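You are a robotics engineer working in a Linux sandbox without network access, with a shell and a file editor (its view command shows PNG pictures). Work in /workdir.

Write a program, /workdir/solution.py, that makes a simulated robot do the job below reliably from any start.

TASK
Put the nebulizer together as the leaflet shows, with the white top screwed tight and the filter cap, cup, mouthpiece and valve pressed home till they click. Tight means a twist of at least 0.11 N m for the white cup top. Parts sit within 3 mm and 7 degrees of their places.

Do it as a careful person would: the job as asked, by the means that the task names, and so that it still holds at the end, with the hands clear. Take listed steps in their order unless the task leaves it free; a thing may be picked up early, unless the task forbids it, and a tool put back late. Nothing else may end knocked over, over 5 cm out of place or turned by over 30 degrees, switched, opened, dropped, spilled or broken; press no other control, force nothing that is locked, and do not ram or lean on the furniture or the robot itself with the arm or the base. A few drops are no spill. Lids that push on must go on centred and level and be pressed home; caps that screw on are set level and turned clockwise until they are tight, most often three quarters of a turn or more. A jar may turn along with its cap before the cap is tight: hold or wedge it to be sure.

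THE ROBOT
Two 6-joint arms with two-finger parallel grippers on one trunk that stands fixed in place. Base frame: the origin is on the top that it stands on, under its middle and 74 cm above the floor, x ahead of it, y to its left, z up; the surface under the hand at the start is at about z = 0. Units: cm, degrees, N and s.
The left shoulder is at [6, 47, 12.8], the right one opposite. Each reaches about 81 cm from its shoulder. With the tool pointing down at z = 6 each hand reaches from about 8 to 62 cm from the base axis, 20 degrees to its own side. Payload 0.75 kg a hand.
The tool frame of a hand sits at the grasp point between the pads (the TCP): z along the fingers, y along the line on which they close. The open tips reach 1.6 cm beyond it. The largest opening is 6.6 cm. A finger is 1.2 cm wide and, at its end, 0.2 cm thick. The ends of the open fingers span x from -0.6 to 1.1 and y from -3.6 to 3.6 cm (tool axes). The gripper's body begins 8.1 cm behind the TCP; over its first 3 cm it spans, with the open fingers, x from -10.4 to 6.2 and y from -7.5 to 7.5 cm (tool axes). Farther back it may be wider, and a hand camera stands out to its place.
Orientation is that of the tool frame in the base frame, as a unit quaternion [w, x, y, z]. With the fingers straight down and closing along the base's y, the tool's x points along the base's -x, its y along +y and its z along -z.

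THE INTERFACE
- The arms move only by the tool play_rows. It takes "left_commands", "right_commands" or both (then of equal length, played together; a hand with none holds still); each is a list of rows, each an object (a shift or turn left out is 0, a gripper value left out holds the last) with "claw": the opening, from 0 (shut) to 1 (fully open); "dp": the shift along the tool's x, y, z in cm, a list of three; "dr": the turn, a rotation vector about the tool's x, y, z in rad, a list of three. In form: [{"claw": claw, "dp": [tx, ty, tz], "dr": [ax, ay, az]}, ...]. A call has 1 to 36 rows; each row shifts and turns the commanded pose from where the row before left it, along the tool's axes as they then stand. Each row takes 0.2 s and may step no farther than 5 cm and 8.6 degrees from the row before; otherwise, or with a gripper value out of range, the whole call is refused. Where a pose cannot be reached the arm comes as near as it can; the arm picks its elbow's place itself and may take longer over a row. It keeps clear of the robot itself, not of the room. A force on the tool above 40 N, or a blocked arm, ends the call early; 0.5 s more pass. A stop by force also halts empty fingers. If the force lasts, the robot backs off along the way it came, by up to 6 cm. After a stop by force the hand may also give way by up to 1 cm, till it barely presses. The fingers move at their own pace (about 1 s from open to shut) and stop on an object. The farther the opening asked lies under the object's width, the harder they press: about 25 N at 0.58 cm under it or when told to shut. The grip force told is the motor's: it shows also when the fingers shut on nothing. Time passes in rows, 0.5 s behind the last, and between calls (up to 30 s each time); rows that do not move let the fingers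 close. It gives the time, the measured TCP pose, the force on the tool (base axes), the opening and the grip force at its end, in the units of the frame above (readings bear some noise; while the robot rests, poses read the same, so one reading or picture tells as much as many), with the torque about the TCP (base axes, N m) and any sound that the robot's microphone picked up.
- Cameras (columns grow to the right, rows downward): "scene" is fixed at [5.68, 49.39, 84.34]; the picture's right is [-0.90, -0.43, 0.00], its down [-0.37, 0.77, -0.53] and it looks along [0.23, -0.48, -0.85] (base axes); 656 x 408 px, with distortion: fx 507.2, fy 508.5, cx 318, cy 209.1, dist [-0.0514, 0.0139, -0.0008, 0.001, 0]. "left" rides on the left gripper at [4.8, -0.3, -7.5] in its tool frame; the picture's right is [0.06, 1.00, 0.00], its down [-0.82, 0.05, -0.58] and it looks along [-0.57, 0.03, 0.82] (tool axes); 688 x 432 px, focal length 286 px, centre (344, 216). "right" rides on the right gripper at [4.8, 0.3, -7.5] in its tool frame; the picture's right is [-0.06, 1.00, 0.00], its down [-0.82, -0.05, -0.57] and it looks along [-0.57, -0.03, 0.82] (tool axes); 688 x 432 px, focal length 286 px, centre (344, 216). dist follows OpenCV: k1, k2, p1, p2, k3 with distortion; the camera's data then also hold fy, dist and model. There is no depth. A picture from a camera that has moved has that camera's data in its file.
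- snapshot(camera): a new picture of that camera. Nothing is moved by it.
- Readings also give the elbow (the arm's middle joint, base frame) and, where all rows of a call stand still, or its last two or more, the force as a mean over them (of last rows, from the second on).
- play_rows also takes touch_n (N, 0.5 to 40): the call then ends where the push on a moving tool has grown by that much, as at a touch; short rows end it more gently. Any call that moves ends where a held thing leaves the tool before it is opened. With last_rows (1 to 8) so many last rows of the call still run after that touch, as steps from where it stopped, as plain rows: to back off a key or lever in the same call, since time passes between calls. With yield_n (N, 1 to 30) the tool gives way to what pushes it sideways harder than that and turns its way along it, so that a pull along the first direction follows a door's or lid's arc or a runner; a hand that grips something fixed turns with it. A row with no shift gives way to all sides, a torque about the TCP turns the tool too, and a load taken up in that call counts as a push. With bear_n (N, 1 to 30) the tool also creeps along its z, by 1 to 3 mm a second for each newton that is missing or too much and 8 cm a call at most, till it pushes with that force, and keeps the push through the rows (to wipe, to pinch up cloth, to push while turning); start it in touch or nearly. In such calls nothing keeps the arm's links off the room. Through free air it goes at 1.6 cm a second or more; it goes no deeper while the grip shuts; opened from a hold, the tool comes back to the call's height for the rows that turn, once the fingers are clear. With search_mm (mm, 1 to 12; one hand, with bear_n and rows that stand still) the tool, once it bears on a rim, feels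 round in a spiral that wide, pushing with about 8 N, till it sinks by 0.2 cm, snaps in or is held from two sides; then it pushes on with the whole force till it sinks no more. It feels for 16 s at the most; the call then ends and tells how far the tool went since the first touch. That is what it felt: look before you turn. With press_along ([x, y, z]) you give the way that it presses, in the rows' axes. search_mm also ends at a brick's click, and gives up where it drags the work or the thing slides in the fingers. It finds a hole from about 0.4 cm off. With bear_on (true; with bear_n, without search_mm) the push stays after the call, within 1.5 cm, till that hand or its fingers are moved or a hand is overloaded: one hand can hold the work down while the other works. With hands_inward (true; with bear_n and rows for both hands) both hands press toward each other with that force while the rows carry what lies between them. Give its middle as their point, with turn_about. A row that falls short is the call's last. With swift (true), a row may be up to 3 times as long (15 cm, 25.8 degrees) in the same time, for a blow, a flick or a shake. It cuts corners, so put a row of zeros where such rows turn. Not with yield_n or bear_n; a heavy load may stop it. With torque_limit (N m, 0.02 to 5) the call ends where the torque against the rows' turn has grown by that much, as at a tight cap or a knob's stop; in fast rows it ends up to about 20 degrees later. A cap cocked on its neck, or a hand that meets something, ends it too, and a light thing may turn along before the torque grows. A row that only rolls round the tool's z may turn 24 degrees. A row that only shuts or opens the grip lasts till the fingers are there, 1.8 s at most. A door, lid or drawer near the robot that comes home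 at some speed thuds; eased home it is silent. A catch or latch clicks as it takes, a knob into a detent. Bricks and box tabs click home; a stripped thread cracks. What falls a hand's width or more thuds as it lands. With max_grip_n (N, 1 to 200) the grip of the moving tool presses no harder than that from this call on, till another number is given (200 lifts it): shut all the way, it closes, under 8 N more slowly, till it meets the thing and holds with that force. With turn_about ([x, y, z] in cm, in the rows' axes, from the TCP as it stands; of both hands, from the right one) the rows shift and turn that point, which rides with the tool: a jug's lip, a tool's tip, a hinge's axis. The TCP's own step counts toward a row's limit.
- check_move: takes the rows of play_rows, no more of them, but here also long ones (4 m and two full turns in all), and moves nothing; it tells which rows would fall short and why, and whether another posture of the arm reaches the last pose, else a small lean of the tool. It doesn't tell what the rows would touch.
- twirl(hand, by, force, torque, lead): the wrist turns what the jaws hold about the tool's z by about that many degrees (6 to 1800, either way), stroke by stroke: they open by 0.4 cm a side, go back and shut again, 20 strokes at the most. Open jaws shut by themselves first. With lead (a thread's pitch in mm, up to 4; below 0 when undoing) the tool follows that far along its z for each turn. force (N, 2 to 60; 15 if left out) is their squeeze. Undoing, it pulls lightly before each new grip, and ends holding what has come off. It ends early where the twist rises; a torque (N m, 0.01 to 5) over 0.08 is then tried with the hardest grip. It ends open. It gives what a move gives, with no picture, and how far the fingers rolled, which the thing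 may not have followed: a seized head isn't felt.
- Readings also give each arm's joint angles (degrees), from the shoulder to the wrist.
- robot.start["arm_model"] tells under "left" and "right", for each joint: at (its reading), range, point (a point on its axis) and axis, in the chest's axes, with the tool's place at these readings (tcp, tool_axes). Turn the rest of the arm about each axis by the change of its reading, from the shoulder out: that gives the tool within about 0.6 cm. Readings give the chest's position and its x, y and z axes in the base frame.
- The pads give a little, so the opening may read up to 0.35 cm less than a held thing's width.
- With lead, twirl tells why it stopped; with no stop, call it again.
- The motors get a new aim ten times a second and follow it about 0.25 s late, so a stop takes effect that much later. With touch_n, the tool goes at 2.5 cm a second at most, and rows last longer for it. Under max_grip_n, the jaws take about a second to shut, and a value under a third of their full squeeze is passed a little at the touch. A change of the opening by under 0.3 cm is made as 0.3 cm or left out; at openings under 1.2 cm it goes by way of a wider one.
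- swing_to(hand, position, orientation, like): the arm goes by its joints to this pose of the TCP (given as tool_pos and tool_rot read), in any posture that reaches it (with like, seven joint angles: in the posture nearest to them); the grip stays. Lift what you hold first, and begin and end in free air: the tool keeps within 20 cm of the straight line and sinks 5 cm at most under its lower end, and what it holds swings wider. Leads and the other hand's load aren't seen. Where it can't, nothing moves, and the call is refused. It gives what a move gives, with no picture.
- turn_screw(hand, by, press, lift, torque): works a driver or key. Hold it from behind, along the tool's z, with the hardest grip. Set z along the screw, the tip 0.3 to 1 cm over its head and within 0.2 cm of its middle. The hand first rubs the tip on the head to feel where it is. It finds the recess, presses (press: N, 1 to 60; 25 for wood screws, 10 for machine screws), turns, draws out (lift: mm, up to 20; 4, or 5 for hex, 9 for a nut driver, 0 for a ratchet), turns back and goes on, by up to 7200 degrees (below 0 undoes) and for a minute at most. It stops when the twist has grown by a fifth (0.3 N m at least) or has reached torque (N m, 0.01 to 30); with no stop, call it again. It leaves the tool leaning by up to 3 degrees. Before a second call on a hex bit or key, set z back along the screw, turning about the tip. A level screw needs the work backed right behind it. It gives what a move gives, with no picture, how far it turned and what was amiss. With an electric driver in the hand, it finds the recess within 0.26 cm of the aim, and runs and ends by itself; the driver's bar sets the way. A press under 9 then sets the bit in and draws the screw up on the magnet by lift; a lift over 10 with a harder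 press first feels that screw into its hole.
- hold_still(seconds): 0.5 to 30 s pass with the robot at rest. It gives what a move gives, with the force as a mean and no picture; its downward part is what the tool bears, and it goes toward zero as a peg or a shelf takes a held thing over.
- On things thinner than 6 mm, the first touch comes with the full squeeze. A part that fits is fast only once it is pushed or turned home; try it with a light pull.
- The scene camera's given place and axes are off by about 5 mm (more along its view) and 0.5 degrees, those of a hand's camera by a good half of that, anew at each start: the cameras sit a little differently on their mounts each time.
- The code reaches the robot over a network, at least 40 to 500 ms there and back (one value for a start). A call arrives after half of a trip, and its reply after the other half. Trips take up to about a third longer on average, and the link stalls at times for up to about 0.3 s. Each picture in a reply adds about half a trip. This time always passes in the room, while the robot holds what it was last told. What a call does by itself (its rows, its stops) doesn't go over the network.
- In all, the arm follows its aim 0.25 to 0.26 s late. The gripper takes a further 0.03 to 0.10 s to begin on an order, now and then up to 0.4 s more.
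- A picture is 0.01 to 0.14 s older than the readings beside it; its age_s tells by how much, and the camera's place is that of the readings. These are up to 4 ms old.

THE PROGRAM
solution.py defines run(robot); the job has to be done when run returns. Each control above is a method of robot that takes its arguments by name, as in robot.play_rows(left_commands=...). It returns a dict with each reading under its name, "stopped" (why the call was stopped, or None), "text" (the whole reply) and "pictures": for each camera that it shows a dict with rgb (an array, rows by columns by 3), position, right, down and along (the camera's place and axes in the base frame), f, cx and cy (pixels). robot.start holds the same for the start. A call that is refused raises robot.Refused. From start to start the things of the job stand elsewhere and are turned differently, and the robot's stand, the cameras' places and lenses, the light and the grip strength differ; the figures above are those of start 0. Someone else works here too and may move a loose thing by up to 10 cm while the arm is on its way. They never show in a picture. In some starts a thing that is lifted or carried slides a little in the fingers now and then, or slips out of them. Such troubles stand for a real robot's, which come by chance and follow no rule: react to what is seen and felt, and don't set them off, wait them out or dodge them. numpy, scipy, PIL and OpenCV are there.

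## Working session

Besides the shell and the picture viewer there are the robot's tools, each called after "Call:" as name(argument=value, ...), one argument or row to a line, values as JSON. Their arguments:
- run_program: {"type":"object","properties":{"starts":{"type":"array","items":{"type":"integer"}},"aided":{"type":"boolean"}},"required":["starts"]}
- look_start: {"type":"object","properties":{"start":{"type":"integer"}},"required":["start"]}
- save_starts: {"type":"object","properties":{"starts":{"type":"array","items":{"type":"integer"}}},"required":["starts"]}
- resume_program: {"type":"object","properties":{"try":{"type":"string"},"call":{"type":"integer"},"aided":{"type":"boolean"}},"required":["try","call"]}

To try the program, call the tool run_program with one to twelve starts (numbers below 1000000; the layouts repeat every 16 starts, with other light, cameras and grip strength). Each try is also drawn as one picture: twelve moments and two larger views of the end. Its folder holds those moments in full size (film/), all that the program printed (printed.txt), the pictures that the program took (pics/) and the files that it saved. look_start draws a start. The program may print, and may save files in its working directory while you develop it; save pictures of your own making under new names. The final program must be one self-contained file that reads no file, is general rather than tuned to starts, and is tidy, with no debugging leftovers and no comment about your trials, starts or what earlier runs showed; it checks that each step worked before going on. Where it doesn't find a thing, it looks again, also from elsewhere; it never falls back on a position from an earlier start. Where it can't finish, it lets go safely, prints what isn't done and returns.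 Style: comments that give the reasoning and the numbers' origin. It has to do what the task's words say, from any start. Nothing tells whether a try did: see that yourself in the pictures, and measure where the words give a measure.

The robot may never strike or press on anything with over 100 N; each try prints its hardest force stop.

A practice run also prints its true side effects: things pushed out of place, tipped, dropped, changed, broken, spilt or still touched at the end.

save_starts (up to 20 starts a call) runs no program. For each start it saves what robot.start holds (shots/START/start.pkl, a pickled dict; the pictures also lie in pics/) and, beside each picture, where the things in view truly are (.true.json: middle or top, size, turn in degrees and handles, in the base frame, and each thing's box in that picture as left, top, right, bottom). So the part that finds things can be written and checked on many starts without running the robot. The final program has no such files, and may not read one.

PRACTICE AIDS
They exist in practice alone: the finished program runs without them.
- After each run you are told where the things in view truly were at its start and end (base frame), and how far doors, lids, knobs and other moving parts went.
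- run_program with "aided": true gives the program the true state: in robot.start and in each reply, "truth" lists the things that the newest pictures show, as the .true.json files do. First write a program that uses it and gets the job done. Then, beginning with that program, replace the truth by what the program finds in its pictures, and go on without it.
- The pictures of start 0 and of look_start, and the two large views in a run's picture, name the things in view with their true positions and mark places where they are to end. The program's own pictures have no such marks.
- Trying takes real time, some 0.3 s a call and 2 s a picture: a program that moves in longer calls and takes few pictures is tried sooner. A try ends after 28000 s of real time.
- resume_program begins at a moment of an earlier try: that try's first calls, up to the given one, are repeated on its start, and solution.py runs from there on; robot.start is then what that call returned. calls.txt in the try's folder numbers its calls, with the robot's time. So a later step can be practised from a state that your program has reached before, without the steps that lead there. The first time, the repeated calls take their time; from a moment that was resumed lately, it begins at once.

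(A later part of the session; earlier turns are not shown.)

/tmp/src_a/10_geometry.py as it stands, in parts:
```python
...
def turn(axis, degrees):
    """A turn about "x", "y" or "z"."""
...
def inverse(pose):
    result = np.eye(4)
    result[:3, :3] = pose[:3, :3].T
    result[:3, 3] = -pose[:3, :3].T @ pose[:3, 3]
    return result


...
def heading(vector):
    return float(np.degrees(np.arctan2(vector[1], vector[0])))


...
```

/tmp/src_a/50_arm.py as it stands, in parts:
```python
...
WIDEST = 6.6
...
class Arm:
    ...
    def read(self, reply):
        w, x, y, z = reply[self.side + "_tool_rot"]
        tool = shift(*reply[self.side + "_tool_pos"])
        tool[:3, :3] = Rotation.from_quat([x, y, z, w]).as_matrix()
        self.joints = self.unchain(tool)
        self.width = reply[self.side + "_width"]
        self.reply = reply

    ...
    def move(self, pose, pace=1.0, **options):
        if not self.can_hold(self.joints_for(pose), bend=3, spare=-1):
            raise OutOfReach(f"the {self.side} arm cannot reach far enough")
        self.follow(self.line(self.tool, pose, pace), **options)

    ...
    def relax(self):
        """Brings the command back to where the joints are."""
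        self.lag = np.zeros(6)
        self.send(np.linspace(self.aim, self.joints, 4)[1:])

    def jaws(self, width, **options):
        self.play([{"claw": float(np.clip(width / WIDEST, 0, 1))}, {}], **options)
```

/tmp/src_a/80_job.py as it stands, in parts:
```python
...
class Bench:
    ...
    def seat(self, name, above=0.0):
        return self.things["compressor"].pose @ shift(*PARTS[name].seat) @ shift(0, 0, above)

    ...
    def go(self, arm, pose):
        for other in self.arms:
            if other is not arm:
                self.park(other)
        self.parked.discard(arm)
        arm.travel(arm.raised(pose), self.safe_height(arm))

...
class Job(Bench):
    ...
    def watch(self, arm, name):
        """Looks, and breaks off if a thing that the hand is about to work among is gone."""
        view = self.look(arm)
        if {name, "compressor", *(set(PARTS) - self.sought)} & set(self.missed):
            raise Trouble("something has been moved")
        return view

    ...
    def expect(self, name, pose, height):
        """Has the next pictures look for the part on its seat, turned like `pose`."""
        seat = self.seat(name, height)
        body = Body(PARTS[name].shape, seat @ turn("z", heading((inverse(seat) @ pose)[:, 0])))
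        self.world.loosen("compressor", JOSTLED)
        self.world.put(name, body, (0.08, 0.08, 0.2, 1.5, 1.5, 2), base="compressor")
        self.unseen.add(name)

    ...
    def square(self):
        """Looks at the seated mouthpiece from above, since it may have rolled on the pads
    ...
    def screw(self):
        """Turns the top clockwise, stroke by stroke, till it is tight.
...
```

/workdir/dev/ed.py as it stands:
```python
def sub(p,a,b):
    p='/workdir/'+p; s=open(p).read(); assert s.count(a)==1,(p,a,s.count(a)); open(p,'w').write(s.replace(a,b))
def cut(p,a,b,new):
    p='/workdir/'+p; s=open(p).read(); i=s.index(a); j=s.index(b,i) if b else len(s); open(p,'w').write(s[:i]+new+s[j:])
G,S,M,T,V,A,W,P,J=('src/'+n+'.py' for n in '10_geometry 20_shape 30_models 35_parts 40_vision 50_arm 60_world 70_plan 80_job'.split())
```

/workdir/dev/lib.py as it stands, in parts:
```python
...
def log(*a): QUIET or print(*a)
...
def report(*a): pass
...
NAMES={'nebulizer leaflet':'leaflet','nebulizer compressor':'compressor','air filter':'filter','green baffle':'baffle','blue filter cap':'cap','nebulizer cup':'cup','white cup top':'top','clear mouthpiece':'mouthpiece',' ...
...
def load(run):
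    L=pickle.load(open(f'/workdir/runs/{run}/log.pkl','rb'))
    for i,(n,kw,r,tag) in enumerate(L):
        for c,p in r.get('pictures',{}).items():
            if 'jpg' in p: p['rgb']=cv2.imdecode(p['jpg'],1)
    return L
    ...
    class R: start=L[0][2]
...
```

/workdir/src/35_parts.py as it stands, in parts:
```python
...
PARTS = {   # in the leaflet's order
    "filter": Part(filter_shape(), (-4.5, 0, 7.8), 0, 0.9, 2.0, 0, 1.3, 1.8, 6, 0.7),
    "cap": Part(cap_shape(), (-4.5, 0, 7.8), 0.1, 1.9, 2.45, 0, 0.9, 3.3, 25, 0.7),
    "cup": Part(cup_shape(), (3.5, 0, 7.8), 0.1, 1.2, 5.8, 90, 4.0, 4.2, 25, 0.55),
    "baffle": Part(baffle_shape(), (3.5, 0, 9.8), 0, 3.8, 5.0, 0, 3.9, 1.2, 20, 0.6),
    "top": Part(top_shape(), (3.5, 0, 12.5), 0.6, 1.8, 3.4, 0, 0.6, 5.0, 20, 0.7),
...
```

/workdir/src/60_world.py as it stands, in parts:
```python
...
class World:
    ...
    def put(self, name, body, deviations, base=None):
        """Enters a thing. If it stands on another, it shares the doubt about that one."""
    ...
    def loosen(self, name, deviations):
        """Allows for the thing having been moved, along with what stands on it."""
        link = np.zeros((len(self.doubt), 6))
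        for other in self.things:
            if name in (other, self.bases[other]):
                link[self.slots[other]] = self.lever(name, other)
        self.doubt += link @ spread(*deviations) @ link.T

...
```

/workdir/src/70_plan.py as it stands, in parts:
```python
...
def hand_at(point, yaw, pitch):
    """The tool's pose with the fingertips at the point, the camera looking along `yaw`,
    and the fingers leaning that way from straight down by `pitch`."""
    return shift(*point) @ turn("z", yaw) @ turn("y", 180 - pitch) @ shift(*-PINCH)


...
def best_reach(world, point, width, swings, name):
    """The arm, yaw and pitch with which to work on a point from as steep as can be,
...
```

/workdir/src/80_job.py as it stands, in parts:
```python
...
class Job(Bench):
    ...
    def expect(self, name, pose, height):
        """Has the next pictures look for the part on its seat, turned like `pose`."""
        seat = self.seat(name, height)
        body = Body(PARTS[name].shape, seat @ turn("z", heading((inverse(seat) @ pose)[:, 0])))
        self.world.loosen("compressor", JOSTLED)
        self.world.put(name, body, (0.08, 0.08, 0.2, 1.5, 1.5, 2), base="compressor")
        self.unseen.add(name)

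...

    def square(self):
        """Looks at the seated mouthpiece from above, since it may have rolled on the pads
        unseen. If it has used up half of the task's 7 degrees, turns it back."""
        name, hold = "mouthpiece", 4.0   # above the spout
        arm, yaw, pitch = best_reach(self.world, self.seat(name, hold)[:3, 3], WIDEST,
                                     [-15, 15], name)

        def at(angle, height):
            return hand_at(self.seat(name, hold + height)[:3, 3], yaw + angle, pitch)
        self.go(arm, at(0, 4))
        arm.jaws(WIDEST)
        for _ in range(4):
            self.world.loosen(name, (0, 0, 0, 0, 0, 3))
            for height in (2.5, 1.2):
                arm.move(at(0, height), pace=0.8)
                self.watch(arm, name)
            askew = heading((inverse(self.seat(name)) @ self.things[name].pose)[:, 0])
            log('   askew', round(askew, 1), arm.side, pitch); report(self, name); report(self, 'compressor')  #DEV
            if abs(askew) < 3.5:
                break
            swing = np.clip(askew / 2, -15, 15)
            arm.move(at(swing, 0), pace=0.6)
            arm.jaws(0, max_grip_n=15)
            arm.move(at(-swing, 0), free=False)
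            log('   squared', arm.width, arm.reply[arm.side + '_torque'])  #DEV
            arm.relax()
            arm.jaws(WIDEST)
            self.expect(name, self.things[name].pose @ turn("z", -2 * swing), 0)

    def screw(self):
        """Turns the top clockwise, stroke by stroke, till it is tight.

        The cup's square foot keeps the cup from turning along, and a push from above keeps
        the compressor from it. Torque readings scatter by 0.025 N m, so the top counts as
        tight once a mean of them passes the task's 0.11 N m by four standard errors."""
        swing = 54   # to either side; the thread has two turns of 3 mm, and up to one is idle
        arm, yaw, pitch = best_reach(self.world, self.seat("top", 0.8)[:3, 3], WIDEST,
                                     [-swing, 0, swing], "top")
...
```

```bash
cd /workdir/dev; cat > u2.py <<'E'
from lib import *
import re
for run in sys.argv[1:]:
    L=pickle.load(open(f'../runs/{run}/log.pkl','rb')); print(run)
    for a in [int(x) for x in re.findall(r'\[(\d+)\]    squared',open(f'../runs/{run}/log.txt').read())]:
      side='left' if 'left_commands' in L[a][1] else 'right'
      for i in range(a-2,a+4):
        T={NAMES.get(t['name']):t for t in L[i][2].get('truth') or []}; r=L[i][2]
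        if side+'_tool_rot' not in r: continue
        w,x,y,z=r[side+'_tool_rot']; R=Rotation.from_quat([x,y,z,w]).as_matrix()
        print('  ',i,'hand %.1f'%heading(R[:,1]),[T[n]['yaw'] if n in T else None for n in ('compressor','cup','top','mouthpiece')],r.get(side+'_torque'),r[side+'_force'],r[side+'_width'],r[side+'_gripper_force'])
      print()
E
python3 u2.py 043_start232 043_start161
```

```text
043_start232
   461 hand 32.1 [-177.0, -88.0, -102.0, 172.0] [0.27, 0.13, 0.06] [14.4, -21.2, 6.9] 6.58 0.1
   462 hand 32.2 [-177.0, -88.0, -102.0, 172.0] [-0.22, -0.24, 0.01] [3.3, -4.2, -0.3] 2.74 14.5
   463 hand 42.2 [-177.0, -87.0, -100.0, 174.0] [-0.08, 0.04, -0.2] [12.7, -17.1, 2.4] 2.7 12.8
   464 hand 42.5 [-177.0, -86.0, -100.0, 174.0] [0.38, 0.15, 0.05] [11.2, -18.0, 12.1] 2.7 12.9
   465 hand 42.2 [-177.0, -86.0, -100.0, 174.0] [0.24, 0.07, 0.07] [8.5, -12.7, 5.6] 6.6 0.0
   466 hand 37.5 [-177.0, -86.0, -100.0, 174.0] [-0.22, -0.19, 0.04] [-13.3, 18.9, -10.2] 6.6 0.1

   470 hand 33.5 [-177.0, -86.0, -100.0, 174.0] [0.26, 0.21, 0.04] [13.9, -21.1, 8.1] 6.6 0.1
   471 hand 33.4 [-178.0, -87.0, -100.0, 174.0] [0.34, 0.2, 0.01] [7.2, -12.0, 0.3] 2.75 13.2
   472 hand 41.2 [-178.0, -87.0, -100.0, 174.0] [-0.2, -0.26, -0.03] [-9.1, 13.5, -4.7] 2.7 15.3
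   473 hand 41.2 [-178.0, -87.0, -100.0, 174.0] [0.12, -0.07, 0.02] [0.1, 1.1, 0.4] 2.69 15.2
   474 hand 41.1 [-178.0, -87.0, -100.0, 174.0] [0.08, -0.05, 0.03] [-0.9, 1.3, -1.8] 6.59 0.0
   475 hand 37.8 [-178.0, -87.0, -100.0, 174.0] [-0.2, -0.16, 0.07] [-12.0, 16.8, -9.4] 6.59 0.0

   479 hand 34.0 [-178.0, -87.0, -100.0, 174.0] [0.27, 0.12, 0.06] [13.0, -20.8, 7.3] 6.59 0.0
   480 hand 33.6 [-178.0, -87.0, -100.0, 174.0] [-0.3, 0.01, 0.02] [4.3, -6.5, 0.1] 2.75 13.9
   481 hand 41.2 [-178.0, -86.0, -99.0, 175.0] [-0.34, -0.12, -0.09] [-11.8, 18.6, -6.2] 2.71 13.2
   482 hand 41.2 [-178.0, -86.0, -99.0, 175.0] [0.3, 0.09, -0.02] [7.1, -10.1, 3.2] 2.7 12.5
   483 hand 41.2 [-178.0, -86.0, -99.0, 175.0] [0.26, 0.13, 0.03] [8.5, -15.6, 5.8] 6.6 0.0
   484 hand 37.7 [-178.0, -86.0, -99.0, 175.0] [-0.25, -0.13, 0.02] [-12.0, 18.1, -10.2] 6.6 0.1

   488 hand 34.3 [-178.0, -86.0, -99.0, 175.0] [0.21, 0.14, 0.06] [14.2, -20.6, 6.7] 6.6 0.1
   489 hand 33.9 [-178.0, -86.0, -99.0, 175.0] [-0.25, -0.32, 0.04] [-2.2, 2.3, -0.2] 2.75 13.8
   490 hand 40.3 [-178.0, -86.0, -99.0, 175.0] [-0.22, 0.02, -0.11] [6.2, -9.2, 1.8] 2.71 13.0
   491 hand 40.3 [-178.0, -86.0, -99.0, 175.0] [0.3, 0.03, 0.03] [5.9, -8.3, 3.7] 2.71 13.1
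   492 hand 40.3 [-178.0, -86.0, -99.0, 175.0] [0.26, 0.06, 0.04] [4.9, -9.0, 3.9] 6.6 0.1
   493 hand 94.4 [-178.0, -86.0, -99.0, 175.0] [0.09, 0.28, 0.02] [8.7, -0.7, 4.9] 6.6 0.1

043_start161
   552 hand 34.8 [77.0, -105.0, -44.0, 69.0] [0.28, 0.25, 0.03] [10.4, -12.0, 5.2] 6.57 0.1
   553 hand 34.7 [77.0, -105.0, -44.0, 69.0] [-0.16, 0.1, -0.01] [5.9, -5.7, -1.1] 2.75 12.8
   554 hand 42.7 [78.0, -103.0, -42.0, 71.0] [-0.31, -0.22, -0.09] [-10.1, 12.8, -7.9] 2.77 12.4
   555 hand 42.5 [78.0, -103.0, -42.0, 71.0] [-0.21, 0.07, 0.0] [-3.3, 3.5, 0.2] 2.75 12.8
   556 hand 42.5 [78.0, -103.0, -42.0, 71.0] [-0.3, -0.2, 0.02] [-7.0, 8.3, -7.4] 6.55 0.0
   557 hand 38.6 [78.0, -103.0, -42.0, 71.0] [-0.32, -0.15, 0.0] [-9.7, 11.7, -8.4] 6.55 0.0

   561 hand 36.1 [78.0, -103.0, -42.0, 71.0] [0.24, 0.27, 0.04] [12.2, -12.8, 5.0] 6.55 0.1
   562 hand 35.6 [78.0, -103.0, -42.0, 71.0] [-0.36, -0.17, -0.04] [2.2, -1.3, -0.3] 2.75 12.2
   563 hand 41.7 [78.0, -100.0, -39.0, 74.0] [-0.24, -0.33, -0.08] [-9.4, 12.4, -4.9] 2.75 13.4
   564 hand 41.8 [78.0, -100.0, -39.0, 74.0] [-0.37, -0.19, 0.0] [-5.1, 7.9, -3.9] 2.75 13.8
   565 hand 41.7 [78.0, -100.0, -39.0, 74.0] [0.12, 0.15, -0.05] [1.4, 0.7, -0.2] 6.55 0.0
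   566 hand 38.9 [78.0, -100.0, -39.0, 74.0] [-0.21, -0.3, 0.06] [-9.7, 12.1, -8.0] 6.55 0.0

   570 hand 36.7 [78.0, -100.0, -39.0, 74.0] [0.16, 0.09, 0.03] [4.5, -4.9, 2.0] 6.55 0.1
   571 hand 36.6 [78.0, -100.0, -39.0, 74.0] [-0.27, -0.22, 0.01] [0.4, 0.9, 0.7] 2.74 12.7
   572 hand 40.2 [78.0, -100.0, -39.0, 76.0] [-0.25, -0.3, -0.21] [-2.1, 4.3, -6.8] 2.74 13.1
   573 hand 40.2 [78.0, -100.0, -39.0, 76.0] [0.03, 0.0, 0.0] [2.7, -3.5, 0.7] 2.74 13.4
   574 hand 40.2 [78.0, -100.0, -39.0, 76.0] [-0.02, -0.02, 0.02] [3.1, -2.9, 1.5] 6.59 0.1
   575 hand 38.6 [78.0, -100.0, -39.0, 76.0] [-0.24, -0.26, 0.04] [-9.1, 11.1, -7.2] 6.59 0.0
```

```bash
cd /workdir/dev; python3 - <<'E'
from ed import *
cut(J,'    def square(self):','    def screw(self):','''    def square(self):
        """Looks at the seated mouthpiece from above, since it may have rolled on the pads
        unseen. If that has used up over half of the task's 7 degrees, turns it back."""
        name, hold = "mouthpiece", 3.85   # just above the spout
        arm, yaw, pitch = best_reach(self.world, self.seat(name, hold)[:3, 3], WIDEST,
                                     [-15, 15], name)

        def at(angle, height):
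            return hand_at(self.seat(name, hold + height)[:3, 3], yaw + angle, pitch)
        self.go(arm, at(0, 4))
        arm.jaws(WIDEST)
        for strokes_left in (3, 2, 1, 0):
            self.world.loosen(name, (0, 0, 0, 0, 0, 3))
            for height in (2.7, 1.4):
                arm.move(at(0, height), pace=0.8)
                self.watch(arm, name)
            askew = heading((inverse(self.seat(name)) @ self.things[name].pose)[:, 0])
            log('   askew', round(askew, 1), arm.side, pitch); report(self, name); report(self, 'compressor')  #DEV
            if abs(askew) < 4 or not strokes_left:
                break
            swing = np.clip(askew / 2, -15, 15)
            arm.move(at(swing, 0), pace=0.6)
            arm.jaws(0, max_grip_n=PARTS[name].grip)
            arm.move(at(-swing, 0), free=False)
            log('   squared', arm.width, arm.reply[arm.side + '_torque'])  #DEV
            arm.relax()
            arm.jaws(WIDEST)
            self.expect(name, self.things[name].pose @ turn("z", -swing), 0)   # the pads slip some

''')
sub(J,'''        self.world.put(name, body, (0.08, 0.08, 0.2, 1.5, 1.5, 2), base="compressor")
''','''        doubt = (0.08, 0.08, 0.2 if height else 0.1, 1.5, 1.5, 2)
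        self.world.put(name, body, doubt, base="compressor")
''')
E
python3 u1.py | grep off; wc -l /tmp/old.txt /tmp/new.txt; ls /tmp/sb | wc -l; for f in old new; do head -$(wc -l < /tmp/new.txt) /tmp/$f.txt | awk '{print $2}' | sort | uniq -c | tr '\n' ' '; echo; done; paste /tmp/old.txt /tmp/new.txt | awk '!(($2=="right"||$2=="empty") && $2==$9){print $1,$2,$3,$4,$5,"tilt",$6,"->",$9,$11,$12}'; grep -B8 -A12 "has been moved" ../runs/043_start161/log.txt | cut -c1-150
```

```text
   off mouthpiece [-0.    0.01 -0.27] 1.1 0.3
   off mouthpiece [-0.   -0.   -0.22] 1.0 0.3
   off mouthpiece [-0.06  0.02 -0.3 ] 1.3 -0.3
   off mouthpiece [-0.08 -0.1  -0.25] 1.6 -0.8
   off mouthpiece [-0.02 -0.08 -0.28] 2.2 -0.1
   off mouthpiece [-0.03  0.01 -0.33] 2.4 -0.8
   off mouthpiece [-0.04 -0.09 -0.27] 2.7 -1.5
   off mouthpiece [-0.01 -0.05 -0.27] 2.7 -0.4
   off mouthpiece [-0.05  0.01 -0.36] 2.3 -0.8
   off mouthpiece [-0.07 -0.11 -0.31] 2.5 -1.7
   off mouthpiece [-0.04 -0.06 -0.32] 2.5 -0.3
  63 /tmp/old.txt
  59 /tmp/new.txt
 122 total
163
     11 empty      20 false      10 misread      18 right 
     14 empty      16 false      13 misread      16 right 
033_start178_420_mouthpiece false False 16.0 64 tilt 90 -> false 16.4 79
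033_start178_422_mouthpiece false False 3.9 58 tilt 90 -> false 3.9 58
033_start178_424_mouthpiece false False 32.3 66 tilt 90 -> false 34.1 2
033_start178_430_mouthpiece false False 34.2 55 tilt 90 -> empty 0.0 0
033_start180_455_mouthpiece false True 10.4 18 tilt 38 -> false 10.4 18
033_start180_463_mouthpiece false True 6.5 42 tilt 39 -> false 6.0 42
033_start180_471_mouthpiece false True 6.0 56 tilt 39 -> misread 2.5 49
033_start180_477_mouthpiece false False 16.4 9 tilt 38 -> false 16.0 112
033_start180_492_mouthpiece false False 7.4 36 tilt 38 -> false 7.4 36
033_start180_498_mouthpiece false False 14.8 55 tilt 38 -> false 14.8 54
033_start180_509_mouthpiece false False 29.8 113 tilt 38 -> false 29.6 4
033_start180_514_mouthpiece false False 36.2 24 tilt 38 -> empty 0.0 0
033_start180_526_mouthpiece false False 30.6 121 tilt 38 -> false 38.7 116
033_start180_528_mouthpiece empty False 0.0 0 tilt 38 -> false 36.0 4
033_start180_534_mouthpiece false False 42.9 114 tilt 38 -> empty 0.0 0
033_start180_542_mouthpiece false False 54.0 98 tilt 38 -> false 53.8 89
033_start188_408_mouthpiece false False 14.1 119 tilt 162 -> false 14.1 119
033_start188_420_valve misread True 0.6 144 tilt 151 -> right 0.3 14
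033_start188_564_valve right True 0.4 6 tilt 151 -> misread 0.3 34
033_start188_593_valve misread True 0.8 141 tilt 151 -> misread 0.3 35
033_start188_606_valve misread True 0.4 118 tilt 151 -> misread 0.3 35
033_start188_619_valve misread True 0.4 117 tilt 151 -> misread 0.3 35
033_start188_632_valve right True 0.5 9 tilt 151 -> misread 0.3 35
033_start188_645_valve misread True 0.4 118 tilt 151 -> misread 0.3 35
033_start188_658_valve misread True 0.4 118 tilt 151 -> misread 0.3 34
033_start188_671_valve misread True 0.4 118 tilt 151 -> misread 0.3 33
033_start188_684_valve misread True 0.8 141 tilt 151 -> misread 0.3 34
033_start188_697_valve misread True 0.8 141 tilt 151 -> misread 0.3 35
033_start188_710_valve misread True 0.4 118 tilt 151 -> misread 0.3 35
033_start188_722_valve right True 0.5 13 tilt 151 -> misread 0.4 20
033_start190_435_mouthpiece false False 35.4 38 tilt 90 -> false 36.5 37
033_start190_443_mouthpiece false False 34.5 40 tilt 90 -> false 32.4 67
033_start190_451_mouthpiece false False 17.1 71 tilt 90 -> false 16.9 72
033_start190_457_mouthpiece false False 27.0 32 tilt 90 -> empty 0.0 0
033_start190_461_mouthpiece false False 24.6 60 tilt 90 ->   
033_start190_467_mouthpiece right True 0.7 0 tilt 90 ->   
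033_start190_497_mouthpiece right True 0.4 1 tilt 38 ->   
033_start191_428_mouthpiece empty False 0.0 0 tilt 90 ->   
[245]    off baffle [-0.01  0.01  0.06] 0.5 -19.7
[245]    off baffle [-0.01  0.01  0.06] 0.5 -19.7
[245] == fit top 0
[245]    off top [-23.8  -13.1  -12.19] 0.0 -76.5
[245]    EST top [ 40.92 -15.42   0.3 ] yaw -0.0 tilt 0.0 TRUE [40.7, -14.8, 2.1] yaw -98.0 tilt 0 z [0.4, 3.8]
[245]    plan 3.4 right 28 0
[249]    nudged? top 0.0 0.03
[249]    look right right=1.00 top=0.00 mouth=0.89
[249] TROUBLE something has been moved
[251] == fit top 1
[251] -- find top [ 40.94 -15.44   0.3 ]
[253]    look right right=1.00 mouth=0.87
[253]    search top [127, 127, 127, 89] (array([ 34.83, -15.92,   0.36]), 0)
[255]    look right right=1.00 top=0.97 mouth=0.98 valve=0.94
[257]    look right compr=0.89 left =0.94 right=1.00 top=0.97 mouth=0.89 valve=1.00
[257]    EST top [ 34.84 -15.89   0.35] yaw 0.0 tilt 0.2 TRUE [34.7, -15.4, 2.1] yaw -99.0 tilt 0 z [0.4, 3.8]
[257]    off top [-25.66  -7.29 -12.15] 0.2 -76.4
[257]    EST top [ 34.85 -15.89   0.35] yaw 0.0 tilt 0.0 TRUE [34.7, -15.4, 2.1] yaw -99.0 tilt 0 z [0.4, 3.8]
[257]    plan 3.43 right 28 0
[260]    look right right=1.00 top=0.99 mouth=0.95
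[261]    miss [ 0.1   0.03  0.12  0.2  -0.2  -0.32]
```

```bash
cd /workdir && pgrep -af sb.py; ls; ls src dev dev/backup; wc -l src/*; tail -3 /tmp/old.txt /tmp/new.txt
```

```text
dev
pics
runs
shots
solution.py
src
start0
dev:
a2.py
a3.py
a4.py
ba.py
backup
base.py
build.py
c1.py
c2.py
c3.py
cm.py
d1.py
d2.py
d3.py
d4.py
d5.py
e1.py
e10.py
e11.py
e2.py
e3.py
e4.py
e5.py
e6.py
e7.py
e8.py
e9.py
ed.py
f1.py
f2.py
f3.py
f4.py
f5.py
f6.py
f7.py
f8.py
fin.py
g1.py
g2.py
g3.py
g4.py
g5.py
g6.py
h0.py
h1.py
h2.py
h3.py
j1.py
k1.py
k2.py
k3.py
keep
kin.pkl
kn.py
kv1.py
l1.py
lg.sh
lib.py
m1.py
m2.py
models_v0.py
mv.py
names.py
o1.py
own.py
p1.py
p2.py
p3.py
peek.py
poses2.pkl
pushes.py
pv.py
q1.py
q2.py
r1.py
r2.py
r3.py
r4.py
rec.py
s1.py
s2.py
s3.py
s4.py
sb.py
sc.py
sheet.py
show.py
slides.py
t1.py
tb.sh
tr.py
tw.py
u1.py
u2.py
u3.py
v1.py
v2.py
v3.py
v4.py
vision_v0.py
w1.py
w2.py
w3.py
w4.py
w5.py
w6.py
w7.py
w8.py
w9.py
x1.py
x2.py
x3.py
x4.py
y1.py
y2.py
z1.py
z2.py

dev/backup:
final_027.py
final_034.py
final_040.py
src_v10
src_v11
src_v12
src_v7
src_v8
src_v9

src:
10_geometry.py
20_shape.py
30_models.py
35_parts.py
40_vision.py
50_arm.py
60_world.py
70_plan.py
80_job.py
    96 src/10_geometry.py
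   176 src/20_shape.py
   219 src/30_models.py
    41 src/35_parts.py
   191 src/40_vision.py
   283 src/50_arm.py
   198 src/60_world.py
   177 src/70_plan.py
   702 src/80_job.py
  2083 totaltail: option used in invalid context -- 3
```

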